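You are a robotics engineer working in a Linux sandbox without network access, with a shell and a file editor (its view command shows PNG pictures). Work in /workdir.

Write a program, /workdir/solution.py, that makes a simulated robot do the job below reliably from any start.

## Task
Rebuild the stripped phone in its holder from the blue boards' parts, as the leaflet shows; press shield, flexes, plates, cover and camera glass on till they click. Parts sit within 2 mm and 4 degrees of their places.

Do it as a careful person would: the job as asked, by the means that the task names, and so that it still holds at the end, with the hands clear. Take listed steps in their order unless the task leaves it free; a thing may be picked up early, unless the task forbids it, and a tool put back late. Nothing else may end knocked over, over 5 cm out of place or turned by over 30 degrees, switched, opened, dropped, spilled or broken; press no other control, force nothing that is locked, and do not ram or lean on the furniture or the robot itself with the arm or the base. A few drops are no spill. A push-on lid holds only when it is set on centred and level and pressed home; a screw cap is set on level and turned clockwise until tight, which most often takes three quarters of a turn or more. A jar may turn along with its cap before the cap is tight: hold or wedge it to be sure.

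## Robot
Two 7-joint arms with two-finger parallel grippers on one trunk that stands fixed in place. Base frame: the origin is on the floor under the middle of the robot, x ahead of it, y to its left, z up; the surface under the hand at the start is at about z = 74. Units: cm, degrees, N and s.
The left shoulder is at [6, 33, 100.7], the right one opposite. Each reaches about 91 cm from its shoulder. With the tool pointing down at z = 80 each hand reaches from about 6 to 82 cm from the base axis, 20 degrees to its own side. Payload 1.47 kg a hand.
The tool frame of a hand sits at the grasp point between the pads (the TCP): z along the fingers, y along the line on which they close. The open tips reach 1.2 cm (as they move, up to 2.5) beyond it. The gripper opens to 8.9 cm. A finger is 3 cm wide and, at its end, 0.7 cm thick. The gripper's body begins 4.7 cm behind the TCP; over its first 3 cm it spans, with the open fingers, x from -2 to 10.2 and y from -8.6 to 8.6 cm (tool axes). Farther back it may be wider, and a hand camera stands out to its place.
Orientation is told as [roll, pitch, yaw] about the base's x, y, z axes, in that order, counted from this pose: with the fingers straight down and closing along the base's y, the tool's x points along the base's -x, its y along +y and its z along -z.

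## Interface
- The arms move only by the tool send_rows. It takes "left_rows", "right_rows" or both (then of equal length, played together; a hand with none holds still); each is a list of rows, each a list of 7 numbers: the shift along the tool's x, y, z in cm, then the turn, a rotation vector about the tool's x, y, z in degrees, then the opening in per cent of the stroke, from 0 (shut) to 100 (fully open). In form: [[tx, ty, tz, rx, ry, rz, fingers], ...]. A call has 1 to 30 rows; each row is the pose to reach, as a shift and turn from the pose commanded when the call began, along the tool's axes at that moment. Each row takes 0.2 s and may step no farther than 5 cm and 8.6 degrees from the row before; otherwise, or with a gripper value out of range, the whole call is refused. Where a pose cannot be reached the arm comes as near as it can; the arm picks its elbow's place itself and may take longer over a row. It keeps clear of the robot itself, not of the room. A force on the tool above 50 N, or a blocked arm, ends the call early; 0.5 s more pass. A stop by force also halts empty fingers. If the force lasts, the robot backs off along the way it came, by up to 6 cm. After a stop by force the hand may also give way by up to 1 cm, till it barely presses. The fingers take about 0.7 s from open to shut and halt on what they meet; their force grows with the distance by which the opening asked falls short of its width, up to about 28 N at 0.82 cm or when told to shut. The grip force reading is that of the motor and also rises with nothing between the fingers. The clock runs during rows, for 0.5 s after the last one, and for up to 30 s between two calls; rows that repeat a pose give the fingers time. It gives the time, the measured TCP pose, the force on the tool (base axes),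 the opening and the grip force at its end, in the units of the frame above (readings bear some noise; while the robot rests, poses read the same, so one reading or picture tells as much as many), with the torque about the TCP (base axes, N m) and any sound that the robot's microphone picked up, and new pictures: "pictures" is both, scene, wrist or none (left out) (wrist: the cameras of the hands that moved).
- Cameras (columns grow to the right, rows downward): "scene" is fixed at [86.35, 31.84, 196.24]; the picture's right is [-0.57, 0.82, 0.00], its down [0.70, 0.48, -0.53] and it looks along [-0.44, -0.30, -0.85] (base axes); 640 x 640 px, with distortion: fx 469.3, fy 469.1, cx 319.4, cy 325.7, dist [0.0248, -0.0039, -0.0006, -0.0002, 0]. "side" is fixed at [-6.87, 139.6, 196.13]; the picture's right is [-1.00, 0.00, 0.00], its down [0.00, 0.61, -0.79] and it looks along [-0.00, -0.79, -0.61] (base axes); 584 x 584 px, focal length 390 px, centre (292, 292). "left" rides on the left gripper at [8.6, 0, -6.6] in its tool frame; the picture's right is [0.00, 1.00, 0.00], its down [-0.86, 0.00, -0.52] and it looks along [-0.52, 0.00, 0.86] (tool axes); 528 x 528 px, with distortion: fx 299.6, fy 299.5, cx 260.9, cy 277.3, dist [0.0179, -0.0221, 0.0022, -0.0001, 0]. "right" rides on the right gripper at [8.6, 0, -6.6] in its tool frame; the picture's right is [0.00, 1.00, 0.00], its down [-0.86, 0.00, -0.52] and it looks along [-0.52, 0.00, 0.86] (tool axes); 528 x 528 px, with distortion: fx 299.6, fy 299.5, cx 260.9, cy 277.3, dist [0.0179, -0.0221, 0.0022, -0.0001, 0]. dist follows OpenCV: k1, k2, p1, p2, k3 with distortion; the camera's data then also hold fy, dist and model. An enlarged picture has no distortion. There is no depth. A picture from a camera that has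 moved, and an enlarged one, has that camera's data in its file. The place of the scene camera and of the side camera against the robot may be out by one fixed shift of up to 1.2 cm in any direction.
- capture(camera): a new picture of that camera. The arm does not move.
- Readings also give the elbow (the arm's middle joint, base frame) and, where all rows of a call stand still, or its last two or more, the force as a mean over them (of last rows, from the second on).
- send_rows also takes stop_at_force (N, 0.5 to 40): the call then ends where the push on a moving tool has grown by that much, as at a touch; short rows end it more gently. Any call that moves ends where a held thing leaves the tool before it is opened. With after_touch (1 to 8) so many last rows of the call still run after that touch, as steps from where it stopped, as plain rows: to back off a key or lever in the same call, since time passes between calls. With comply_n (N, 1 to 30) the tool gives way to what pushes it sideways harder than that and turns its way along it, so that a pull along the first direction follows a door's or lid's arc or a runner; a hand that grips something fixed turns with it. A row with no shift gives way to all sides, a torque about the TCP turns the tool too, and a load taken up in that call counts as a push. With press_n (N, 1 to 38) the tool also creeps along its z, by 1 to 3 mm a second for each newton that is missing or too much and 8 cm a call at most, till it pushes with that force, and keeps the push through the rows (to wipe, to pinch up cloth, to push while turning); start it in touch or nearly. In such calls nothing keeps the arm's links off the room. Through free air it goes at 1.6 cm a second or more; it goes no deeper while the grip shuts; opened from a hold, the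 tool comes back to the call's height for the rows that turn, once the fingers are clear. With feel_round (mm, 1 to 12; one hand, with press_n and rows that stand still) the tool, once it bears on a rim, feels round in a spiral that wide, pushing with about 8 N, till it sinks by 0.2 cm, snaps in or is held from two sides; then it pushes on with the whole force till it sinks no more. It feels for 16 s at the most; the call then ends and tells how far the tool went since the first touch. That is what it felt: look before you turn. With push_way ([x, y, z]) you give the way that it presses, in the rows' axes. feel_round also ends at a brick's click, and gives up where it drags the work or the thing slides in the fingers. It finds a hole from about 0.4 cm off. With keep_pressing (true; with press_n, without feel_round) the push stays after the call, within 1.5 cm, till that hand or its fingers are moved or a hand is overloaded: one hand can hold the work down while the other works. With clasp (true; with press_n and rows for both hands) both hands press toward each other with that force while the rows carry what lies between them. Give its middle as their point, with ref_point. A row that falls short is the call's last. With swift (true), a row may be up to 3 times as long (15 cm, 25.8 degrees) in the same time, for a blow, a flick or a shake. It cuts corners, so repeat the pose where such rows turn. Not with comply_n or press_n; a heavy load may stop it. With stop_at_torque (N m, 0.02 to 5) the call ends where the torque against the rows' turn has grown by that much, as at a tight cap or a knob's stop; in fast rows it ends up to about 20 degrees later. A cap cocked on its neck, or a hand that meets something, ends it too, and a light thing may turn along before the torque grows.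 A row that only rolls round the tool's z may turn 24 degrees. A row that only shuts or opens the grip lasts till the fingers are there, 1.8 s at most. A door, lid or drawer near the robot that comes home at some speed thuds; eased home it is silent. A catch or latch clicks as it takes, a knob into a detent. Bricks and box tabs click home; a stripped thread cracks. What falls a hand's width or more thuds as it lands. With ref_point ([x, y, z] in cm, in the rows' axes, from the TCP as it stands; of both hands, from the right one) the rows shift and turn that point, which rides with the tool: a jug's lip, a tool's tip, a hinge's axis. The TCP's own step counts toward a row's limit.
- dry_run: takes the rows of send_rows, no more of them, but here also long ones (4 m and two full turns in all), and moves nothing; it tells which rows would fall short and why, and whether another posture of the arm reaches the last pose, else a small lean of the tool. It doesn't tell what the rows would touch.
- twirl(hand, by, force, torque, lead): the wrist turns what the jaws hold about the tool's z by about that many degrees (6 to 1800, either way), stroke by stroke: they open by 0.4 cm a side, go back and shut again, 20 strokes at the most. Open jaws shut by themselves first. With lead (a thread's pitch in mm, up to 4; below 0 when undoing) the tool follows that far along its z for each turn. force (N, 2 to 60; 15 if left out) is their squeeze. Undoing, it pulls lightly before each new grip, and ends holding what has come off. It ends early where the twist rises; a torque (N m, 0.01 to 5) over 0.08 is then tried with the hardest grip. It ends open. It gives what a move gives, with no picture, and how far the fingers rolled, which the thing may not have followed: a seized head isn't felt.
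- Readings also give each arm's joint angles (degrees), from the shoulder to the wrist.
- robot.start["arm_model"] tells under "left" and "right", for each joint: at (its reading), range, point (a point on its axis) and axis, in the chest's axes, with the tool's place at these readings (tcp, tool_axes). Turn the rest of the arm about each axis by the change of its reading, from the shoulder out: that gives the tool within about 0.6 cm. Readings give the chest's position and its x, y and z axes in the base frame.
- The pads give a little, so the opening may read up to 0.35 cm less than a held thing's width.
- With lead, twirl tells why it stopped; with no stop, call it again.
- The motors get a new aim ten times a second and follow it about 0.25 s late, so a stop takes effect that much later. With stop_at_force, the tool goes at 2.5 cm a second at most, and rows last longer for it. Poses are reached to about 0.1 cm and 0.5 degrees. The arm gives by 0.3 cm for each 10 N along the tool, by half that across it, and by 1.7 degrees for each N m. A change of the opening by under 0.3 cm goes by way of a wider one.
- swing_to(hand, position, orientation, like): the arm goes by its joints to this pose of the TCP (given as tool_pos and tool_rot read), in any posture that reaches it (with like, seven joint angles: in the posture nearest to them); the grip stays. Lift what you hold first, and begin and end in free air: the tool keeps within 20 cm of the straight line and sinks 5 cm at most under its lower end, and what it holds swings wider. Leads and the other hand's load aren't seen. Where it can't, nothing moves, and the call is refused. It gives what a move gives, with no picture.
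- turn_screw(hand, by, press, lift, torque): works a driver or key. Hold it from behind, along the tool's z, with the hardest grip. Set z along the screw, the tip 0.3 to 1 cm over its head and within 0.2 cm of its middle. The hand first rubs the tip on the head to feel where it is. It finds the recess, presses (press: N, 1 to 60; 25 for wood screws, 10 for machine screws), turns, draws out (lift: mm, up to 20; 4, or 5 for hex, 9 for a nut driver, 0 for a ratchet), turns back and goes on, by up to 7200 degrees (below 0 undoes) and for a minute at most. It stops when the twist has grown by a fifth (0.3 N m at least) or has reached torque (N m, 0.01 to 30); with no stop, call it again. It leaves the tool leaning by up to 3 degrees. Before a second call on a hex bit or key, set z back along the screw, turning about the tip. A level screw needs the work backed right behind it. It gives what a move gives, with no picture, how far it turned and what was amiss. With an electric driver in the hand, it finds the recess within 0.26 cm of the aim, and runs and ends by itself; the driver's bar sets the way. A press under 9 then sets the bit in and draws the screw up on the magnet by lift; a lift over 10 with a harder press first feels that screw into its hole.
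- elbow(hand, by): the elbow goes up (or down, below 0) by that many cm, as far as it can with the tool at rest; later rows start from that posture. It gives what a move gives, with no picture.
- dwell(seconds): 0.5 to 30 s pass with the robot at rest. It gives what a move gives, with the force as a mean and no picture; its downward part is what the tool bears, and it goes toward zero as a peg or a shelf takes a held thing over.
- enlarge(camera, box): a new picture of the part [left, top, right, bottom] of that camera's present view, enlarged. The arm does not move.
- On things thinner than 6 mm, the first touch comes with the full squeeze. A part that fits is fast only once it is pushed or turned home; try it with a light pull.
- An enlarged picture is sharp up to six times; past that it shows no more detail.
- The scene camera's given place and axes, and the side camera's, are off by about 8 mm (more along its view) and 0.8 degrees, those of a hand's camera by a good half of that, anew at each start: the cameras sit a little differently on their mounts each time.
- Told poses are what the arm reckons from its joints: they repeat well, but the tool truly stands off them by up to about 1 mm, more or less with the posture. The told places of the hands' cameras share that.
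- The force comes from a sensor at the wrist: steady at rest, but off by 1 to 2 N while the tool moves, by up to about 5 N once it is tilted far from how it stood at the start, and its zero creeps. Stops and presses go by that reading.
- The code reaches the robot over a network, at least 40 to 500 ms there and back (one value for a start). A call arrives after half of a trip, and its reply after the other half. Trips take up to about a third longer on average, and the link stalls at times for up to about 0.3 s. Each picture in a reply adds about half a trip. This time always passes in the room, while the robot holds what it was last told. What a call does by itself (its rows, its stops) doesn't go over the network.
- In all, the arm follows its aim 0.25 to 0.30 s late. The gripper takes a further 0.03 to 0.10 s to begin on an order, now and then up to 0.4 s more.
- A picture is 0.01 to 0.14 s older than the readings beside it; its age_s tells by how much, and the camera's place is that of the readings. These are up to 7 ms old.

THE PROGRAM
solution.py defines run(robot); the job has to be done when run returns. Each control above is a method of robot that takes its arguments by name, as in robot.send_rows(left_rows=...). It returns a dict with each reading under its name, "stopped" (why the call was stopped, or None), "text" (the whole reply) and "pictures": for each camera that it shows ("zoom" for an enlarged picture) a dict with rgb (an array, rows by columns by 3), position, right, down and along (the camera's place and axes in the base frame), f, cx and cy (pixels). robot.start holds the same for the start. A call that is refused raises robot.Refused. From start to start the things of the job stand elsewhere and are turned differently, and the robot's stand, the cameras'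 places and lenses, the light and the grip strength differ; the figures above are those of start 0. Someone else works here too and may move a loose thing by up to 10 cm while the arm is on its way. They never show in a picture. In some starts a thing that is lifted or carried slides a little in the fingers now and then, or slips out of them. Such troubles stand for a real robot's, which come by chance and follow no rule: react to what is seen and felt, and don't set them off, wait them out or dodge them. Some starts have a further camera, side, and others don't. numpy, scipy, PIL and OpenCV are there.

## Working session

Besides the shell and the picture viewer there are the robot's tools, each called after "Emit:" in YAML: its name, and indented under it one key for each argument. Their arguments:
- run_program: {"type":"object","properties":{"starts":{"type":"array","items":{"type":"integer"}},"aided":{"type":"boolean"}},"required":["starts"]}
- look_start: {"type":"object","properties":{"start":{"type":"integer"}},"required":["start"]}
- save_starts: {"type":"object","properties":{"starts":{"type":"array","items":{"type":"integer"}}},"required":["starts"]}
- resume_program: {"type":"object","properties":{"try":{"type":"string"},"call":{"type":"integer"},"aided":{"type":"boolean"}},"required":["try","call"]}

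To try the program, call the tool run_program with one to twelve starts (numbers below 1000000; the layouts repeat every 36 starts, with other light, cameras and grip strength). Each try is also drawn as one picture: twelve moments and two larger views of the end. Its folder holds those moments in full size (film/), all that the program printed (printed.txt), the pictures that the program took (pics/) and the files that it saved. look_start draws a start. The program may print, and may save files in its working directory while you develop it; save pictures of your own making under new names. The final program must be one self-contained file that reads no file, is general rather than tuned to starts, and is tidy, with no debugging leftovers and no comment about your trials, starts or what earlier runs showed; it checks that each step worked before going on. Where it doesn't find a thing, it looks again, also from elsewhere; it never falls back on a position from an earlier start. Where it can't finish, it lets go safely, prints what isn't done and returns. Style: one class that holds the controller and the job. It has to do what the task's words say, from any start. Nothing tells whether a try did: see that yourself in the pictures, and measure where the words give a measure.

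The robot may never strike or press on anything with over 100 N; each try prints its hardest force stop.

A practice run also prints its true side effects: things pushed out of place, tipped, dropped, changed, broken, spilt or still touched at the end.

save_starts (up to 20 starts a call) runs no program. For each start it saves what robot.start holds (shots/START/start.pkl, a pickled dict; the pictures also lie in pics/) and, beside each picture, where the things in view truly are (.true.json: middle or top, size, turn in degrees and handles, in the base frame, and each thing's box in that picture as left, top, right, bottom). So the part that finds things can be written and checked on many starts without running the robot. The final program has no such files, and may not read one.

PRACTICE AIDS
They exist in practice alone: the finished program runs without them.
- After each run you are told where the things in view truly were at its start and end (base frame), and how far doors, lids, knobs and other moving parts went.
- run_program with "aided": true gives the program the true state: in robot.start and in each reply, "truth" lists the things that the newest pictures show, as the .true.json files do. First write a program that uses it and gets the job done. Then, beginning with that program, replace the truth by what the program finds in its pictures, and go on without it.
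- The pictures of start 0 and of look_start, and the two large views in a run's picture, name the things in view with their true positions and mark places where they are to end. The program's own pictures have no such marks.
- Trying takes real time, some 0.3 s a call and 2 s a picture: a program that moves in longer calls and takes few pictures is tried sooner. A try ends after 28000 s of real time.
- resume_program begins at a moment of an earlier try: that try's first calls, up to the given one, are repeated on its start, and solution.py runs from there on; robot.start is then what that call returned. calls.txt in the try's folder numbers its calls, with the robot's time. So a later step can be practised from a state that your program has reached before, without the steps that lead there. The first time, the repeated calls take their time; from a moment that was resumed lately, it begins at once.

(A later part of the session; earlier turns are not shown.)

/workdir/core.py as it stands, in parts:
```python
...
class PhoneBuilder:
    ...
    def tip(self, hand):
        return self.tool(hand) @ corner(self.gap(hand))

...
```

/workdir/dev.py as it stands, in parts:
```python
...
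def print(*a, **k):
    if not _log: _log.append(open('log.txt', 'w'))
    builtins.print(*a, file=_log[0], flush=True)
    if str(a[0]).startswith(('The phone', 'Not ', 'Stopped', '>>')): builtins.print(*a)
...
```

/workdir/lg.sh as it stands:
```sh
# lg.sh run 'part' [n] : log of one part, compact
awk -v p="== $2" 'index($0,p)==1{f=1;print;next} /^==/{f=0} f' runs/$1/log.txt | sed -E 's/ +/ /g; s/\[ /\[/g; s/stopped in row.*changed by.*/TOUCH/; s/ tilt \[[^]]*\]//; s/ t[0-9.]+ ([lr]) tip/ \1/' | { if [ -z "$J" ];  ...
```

View /workdir/tmp/a.png

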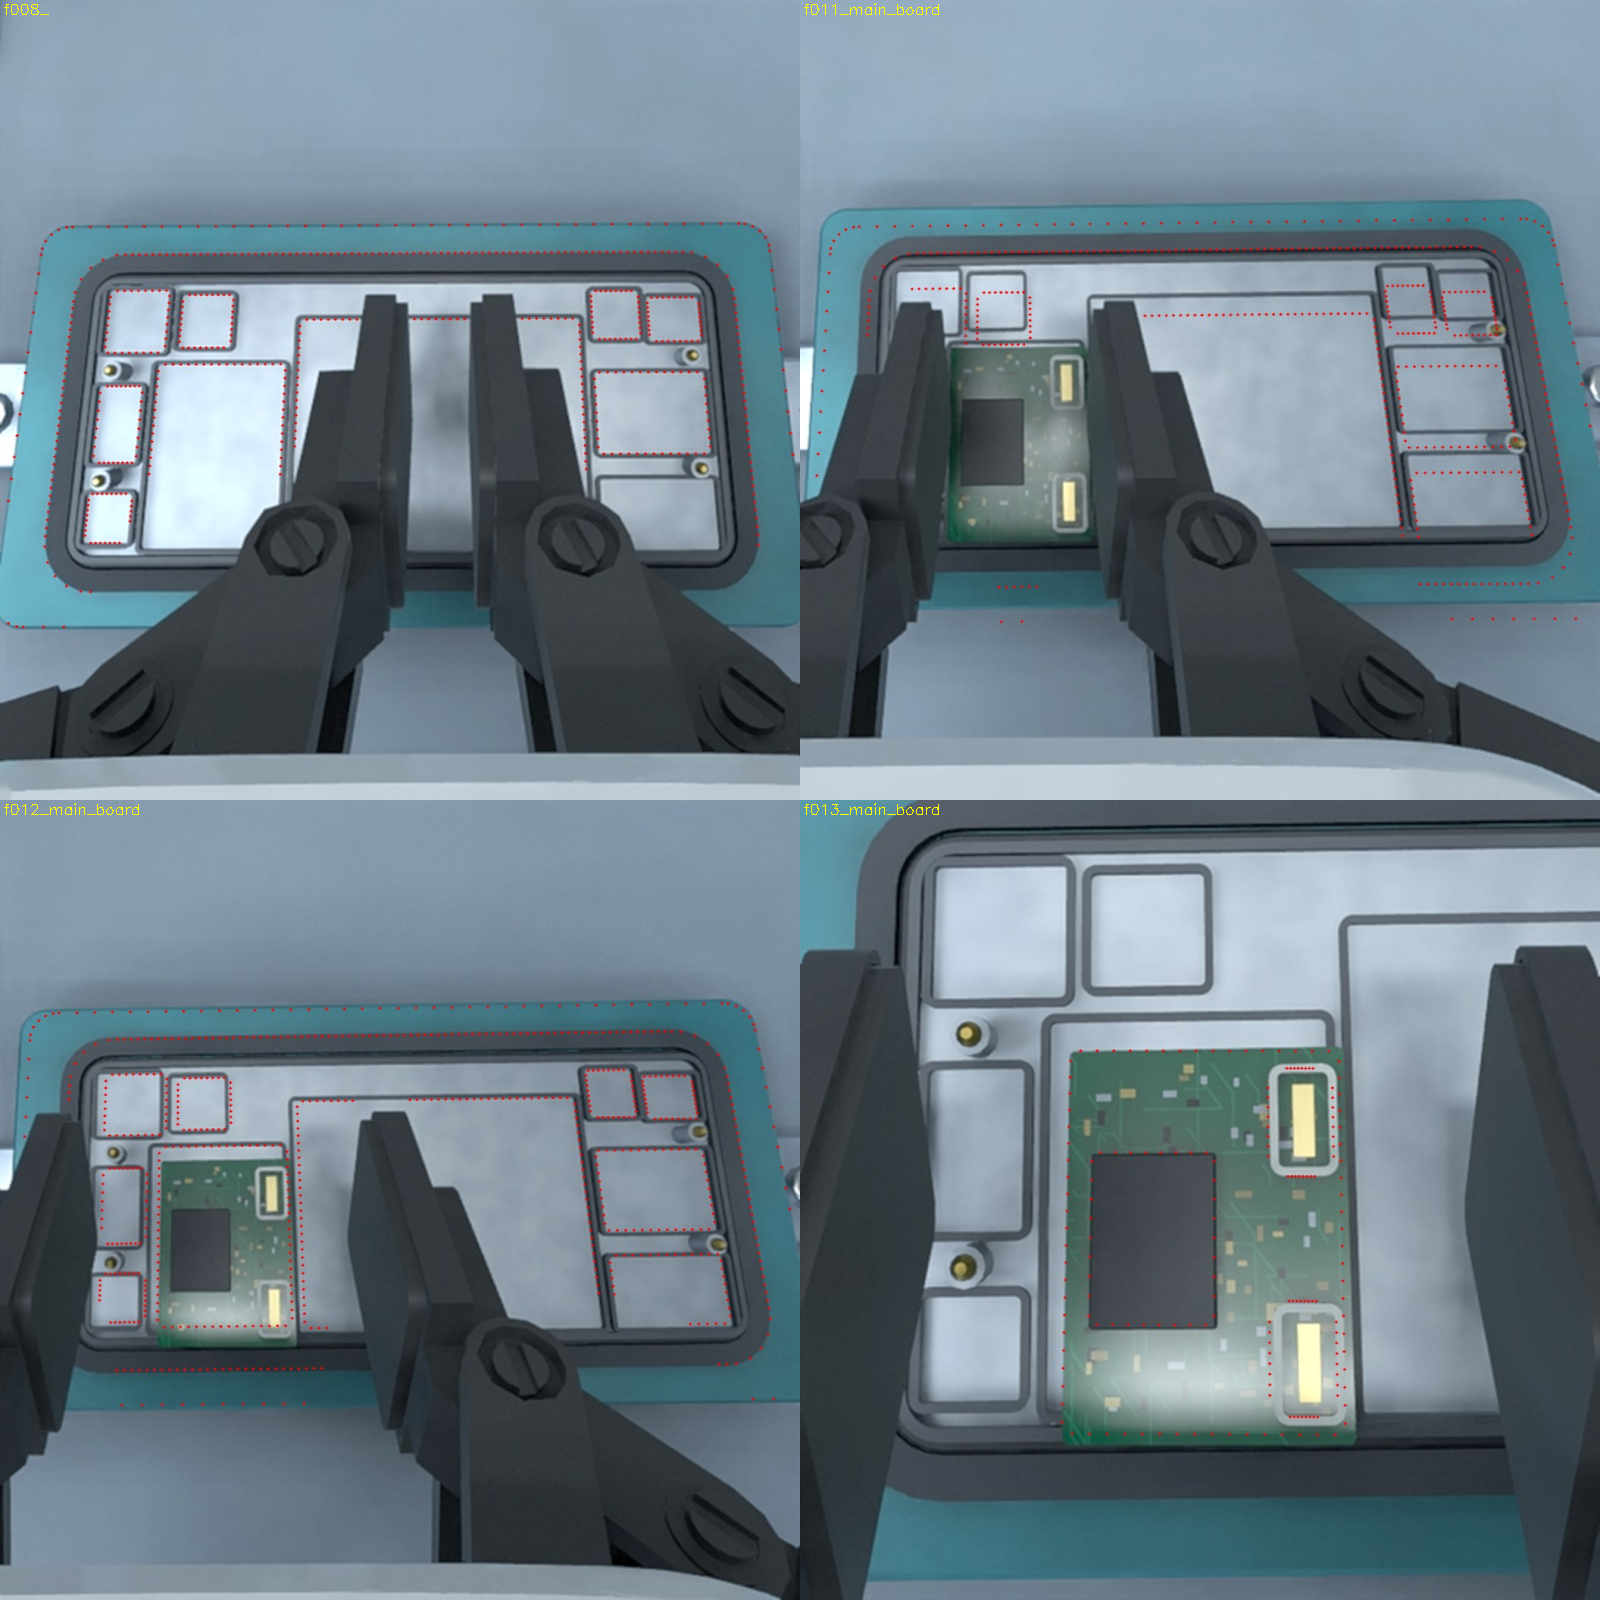

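```bash
cd /workdir && grep -E "^#(2|26|29|32|34|38|41|48|51|56|61|100|110|200|300|360) " runs/028_start64/log.txt | sed -E 's/ +/ /g; s/\[ /\[/g; s/stopped in row.*changed by.*/TOUCH/' | cut -c1-200; cat > tmp/ph.py <<'E'
import sys,re,glob,numpy as np
np.set_printoptions(suppress=True,precision=2,linewidth=200)
for r in sorted(glob.glob('runs/'+sys.argv[1])):
    L=open(r+'/log.txt').read().split('\n'); base={}; D={'l':[],'r':[]}; h=None
    for l in L:
        m=re.match(r'#\d+ t\S+ ([lr]) tip.* J \[([^]]*)\]',l)
        if m: h=m.group(1); J=np.array(m.group(2).split(),float); continue
        m=re.match(r'  fit f(\d+)_(\S*) q=(\S+) d=\[([^]]*)\] at \[([^]]*)\]',l)
        if not m: continue
        p=np.array(m.group(5).split(),float); d=np.array(m.group(4).split(),float); q=float(m.group(3))
        if not m.group(2):
            if abs(d[2])>1e-4 and p[2]<77: base[h]=(p,J)
        elif h in base and np.linalg.norm(p-base[h][0])<.7 and abs(d[3])>1e-4 and not m.group(2).startswith('back'): D[h].append([q,*d[:3],np.sign(J[5]),J[4]])
    for h in 'lr':
        if not D[h]: continue
        a=np.array(D[h]); s=f'{r[-7:]} {h} studyJ5,6 {base[h][1][4:6]} qmin {a[:,0].min():.2f}'
        for sg in (1,-1):
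            b=a[(a[:,4]==sg)&(a[:,0]>.7)]
            if len(b): s+=f' | J6{sg:+d} n{len(b)} J5[{b[:,5].min():.0f},{b[:,5].max():.0f}] med {np.median(b[:,1:4],0)} maxabs {abs(b[:,1:4]).max(0)}'
        print(s)
E
python3 tmp/ph.py '028_*'
```

```text
#2 t6.0 l tip [59.832 18.022 95.146] yaw -89.8 tilt [-14.2 -0.2] gap 6.0 0.1N F [0.0, 0.5, 0.1] E [11 31 130] J [14 0 3 126 -20 25 33] 
#26 t49.5 l tip [67.712 20.434 84.442] yaw -87.1 tilt [0.1 0.1] gap 6.0 0.0N F [-0.2, -0.2, 0.4] E [23 26 124] J [22 29 5 112 83 -22 -63] 
#29 t55.3 l tip [68.029 20.477 74.605] yaw -87.1 tilt [0.1 0.2] gap 1.05 0.1N F [0.2, 0.5, 0.8] E [29 27 119] J [11 43 15 116 50 -33 -34] TOUCH
#32 t62.7 l tip [74.42 2.701 84.195] yaw -89.7 tilt [0.1 -0.1] gap 1.05 0.0N F [0.1, 0.4, 0.2] E [28 26 119] J [13 42 17 88 -77 27 86] 
#34 t65.4 l tip [74.395 2.679 77.283] yaw -89.8 tilt [0. -0.1] gap 1.05 0.0N F [0.0, 0.4, 0.2] E [30 25 116] J [16 49 12 85 -86 23 96] 
#38 t70.9 l tip [74.155 2.664 75.673] yaw -89.7 tilt [0. 0.] gap 1.05 0.1N F [0.1, 0.4, 0.7] E [31 24 115] J [17 51 11 84 -88 23 99] TOUCH
#41 t77.4 l tip [72.385 23.637 84.196] yaw -87.2 tilt [0.2 -0.1] gap 1.05 0.1N F [-0.1, 0.1, 0.3] E [24 23 123] J [33 33 -17 111 60 -10 -38] 
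#48 t85.2 l tip [72.316 23.783 75.308] yaw -87.3 tilt [0.1 0. ] gap 2.67 13.2N F [-0.1, 0.1, 0.1] E [30 28 118] J [11 44 8 110 46 -25 -33] 
#51 t90.3 l tip [74.117 7.336 76.698] yaw -90.1 tilt [0.1 0.1] gap 2.67 12.8N F [-0.2, 0.3, -0.1] E [22 11 112] J [61 60 -40 92 65 2 -16] 
#56 t96.3 l tip [73.806 7.256 77.453] yaw -90.1 tilt [0. 0.1] gap 4.59 0.0N F [0.0, 0.2, 0.1] E [22 11 112] J [61 59 -40 93 65 2 -16] 
#61 t101.8 l tip [73.457 7.703 76.507] yaw -90.6 tilt [0.1 0.2] gap 0.0 22.2N F [0.3, 0.2, 0.9] E [23 11 113] J [59 58 -36 94 66 -1 -20] TOUCH
#100 t156.4 l tip [74.218 7.338 77.647] yaw -89.6 tilt [0.1 0.3] gap 3.39 0.2N F [-0.3, 0.3, 0.0] E [22 11 113] J [60 58 -39 94 57 1 -9] 
#200 t289.6 l tip [73.818 7.862 76.305] yaw -89.2 tilt [-0.1 -0.1] gap 0.0 22.0N F [-0.8, -0.4, 2.5] E [23 12 113] J [57 57 -34 95 52 -3 -7] 
#300 t423.7 l tip [74.158 7.403 77.637] yaw -89.5 tilt [0.1 -0.1] gap 3.39 0.1N F [0.1, 0.4, -0.3] E [23 12 114] J [57 56 -36 96 46 -2 -1] 
#360 t505.7 l tip [74.183 7.499 77.616] yaw -90.1 tilt [0. -0.] gap 3.39 0.1N F [-0.1, 0.4, -0.1] E [23 13 114] J [56 55 -34 96 43 -2 0] 
start64 l studyJ5,6 [-86.  23.] qmin 0.34 | J6-1 n8 J5[45,62] med [-0.04  0.17  0.32] maxabs [0.1  0.21 0.34]
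start65 l studyJ5,6 [-85.  24.] qmin 0.78 | J6+1 n6 J5[-89,67] med [ 0.01 -0.01  0.04] maxabs [0.04 0.02 0.1 ] | J6-1 n13 J5[48,107] med [-0.03  0.    0.06] maxabs [0.06 0.06 0.11]
start65 r studyJ5,6 [-33.   9.] qmin 0.75 | J6+1 n18 J5[-80,52] med [-0.01 -0.01 -0.01] maxabs [0.1  0.03 0.09]
start66 l studyJ5,6 [-93.  19.] qmin 0.90 | J6+1 n3 J5[-92,64] med [ 0.02  0.01 -0.04] maxabs [0.05 0.03 0.04] | J6-1 n15 J5[58,99] med [ 0.03  0.   -0.02] maxabs [0.1  0.02 0.11]
start66 r studyJ5,6 [-29.  16.] qmin 0.90 | J6+1 n18 J5[-72,-32] med [-0.01 -0.01  0.03] maxabs [0.04 0.04 0.06]
start67 l studyJ5,6 [-102.   22.] qmin 0.90 | J6+1 n2 J5[64,65] med [-0.01 -0.01 -0.04] maxabs [0.02 0.01 0.06] | J6-1 n16 J5[43,76] med [ 0.03 -0.01  0.05] maxabs [0.06 0.04 0.08]
start67 r studyJ5,6 [-40.  13.] qmin 0.88 | J6+1 n13 J5[-45,56] med [-0.1  -0.06 -0.02] maxabs [0.12 0.09 0.12] | J6-1 n4 J5[108,115] med [-0.11  0.12  0.07] maxabs [0.12 0.14 0.09]
start68 l studyJ5,6 [-102.   22.] qmin 0.95 | J6+1 n2 J5[-108,-106] med [-0.02 -0.01  0.02] maxabs [0.02 0.02 0.04] | J6-1 n16 J5[56,89] med [ 0.01 -0.01  0.02] maxabs [0.05 0.05 0.04]
start68 r studyJ5,6 [-41.  13.] qmin 0.89 | J6+1 n19 J5[-46,49] med [0.01 0.03 0.02] maxabs [0.07 0.06 0.05]
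start69 l studyJ5,6 [-101.   22.] qmin 0.89 | J6+1 n4 J5[-107,63] med [-0.06  0.02 -0.02] maxabs [0.14 0.05 0.03] | J6-1 n14 J5[54,72] med [-0.09  0.06 -0.01] maxabs [0.13 0.09 0.08]
start69 r studyJ5,6 [-40.  13.] qmin 0.88 | J6+1 n15 J5[-45,55] med [-0.02 -0.    0.  ] maxabs [0.08 0.02 0.08] | J6-1 n3 J5[106,106] med [-0.04  0.04 -0.  ] maxabs [0.07 0.04 0.01]
start70 l studyJ5,6 [-88.  28.] qmin 0.91 | J6+1 n4 J5[-94,-89] med [ 0.01 -0.01 -0.02] maxabs [0.03 0.01 0.04] | J6-1 n15 J5[92,105] med [-0.05  0.01 -0.04] maxabs [0.07 0.05 0.06]
start70 r studyJ5,6 [-70.   8.] qmin 0.87 | J6+1 n1 J5[-76,-76] med [-0.02  0.02  0.04] maxabs [0.02 0.02 0.04] | J6-1 n17 J5[13,32] med [ 0.   -0.   -0.01] maxabs [0.04 0.03 0.04]
start71 l studyJ5,6 [-103.   22.] qmin 0.84 | J6-1 n17 J5[56,104] med [-0.03  0.02 -0.04] maxabs [0.08 0.06 0.07]
start71 r studyJ5,6 [-41.  14.] qmin 0.90 | J6+1 n18 J5[-45,48] med [0.   0.   0.03] maxabs [0.06 0.05 0.09]
start72 l studyJ5,6 [-80.  27.] qmin 0.94 | J6+1 n6 J5[-88,58] med [-0.02 -0.02 -0.02] maxabs [0.05 0.05 0.06] | J6-1 n13 J5[96,110] med [-0.02 -0.01 -0.02] maxabs [0.04 0.03 0.05]
start72 r studyJ5,6 [-38.   4.] qmin 0.85 | J6+1 n6 J5[-45,5] med [-0.01 -0.01  0.02] maxabs [0.08 0.03 0.03] | J6-1 n10 J5[-1,11] med [-0.02  0.    0.01] maxabs [0.07 0.02 0.04]
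start73 l studyJ5,6 [-101.   22.] qmin 0.93 | J6+1 n2 J5[-108,-106] med [ 0.01 -0.04  0.02] maxabs [0.02 0.05 0.03] | J6-1 n16 J5[50,89] med [ 0.03 -0.01  0.02] maxabs [0.07 0.03 0.06]
start73 r studyJ5,6 [-40.  14.] qmin 0.88 | J6+1 n17 J5[-76,-45] med [-0.03 -0.    0.01] maxabs [0.07 0.03 0.04]
start74 l studyJ5,6 [-93.  20.] qmin 0.87 | J6+1 n2 J5[58,58] med [ 0.01 -0.02 -0.01] maxabs [0.02 0.02 0.01] | J6-1 n16 J5[43,78] med [-0.   -0.02  0.05] maxabs [0.05 0.05 0.08]
start74 r studyJ5,6 [-28.  16.] qmin 0.79 | J6+1 n25 J5[-32,31] med [0.01 0.   0.01] maxabs [0.04 0.04 0.05]
start75 l studyJ5,6 [-102.   22.] qmin 0.94 | J6+1 n2 J5[64,64] med [ 0.07 -0.04  0.04] maxabs [0.07 0.04 0.05] | J6-1 n16 J5[44,91] med [ 0.04 -0.   -0.  ] maxabs [0.09 0.04 0.04]
start75 r studyJ5,6 [-41.  13.] qmin 0.90 | J6+1 n17 J5[-45,41] med [-0.02 -0.01 -0.01] maxabs [0.06 0.03 0.06]
```

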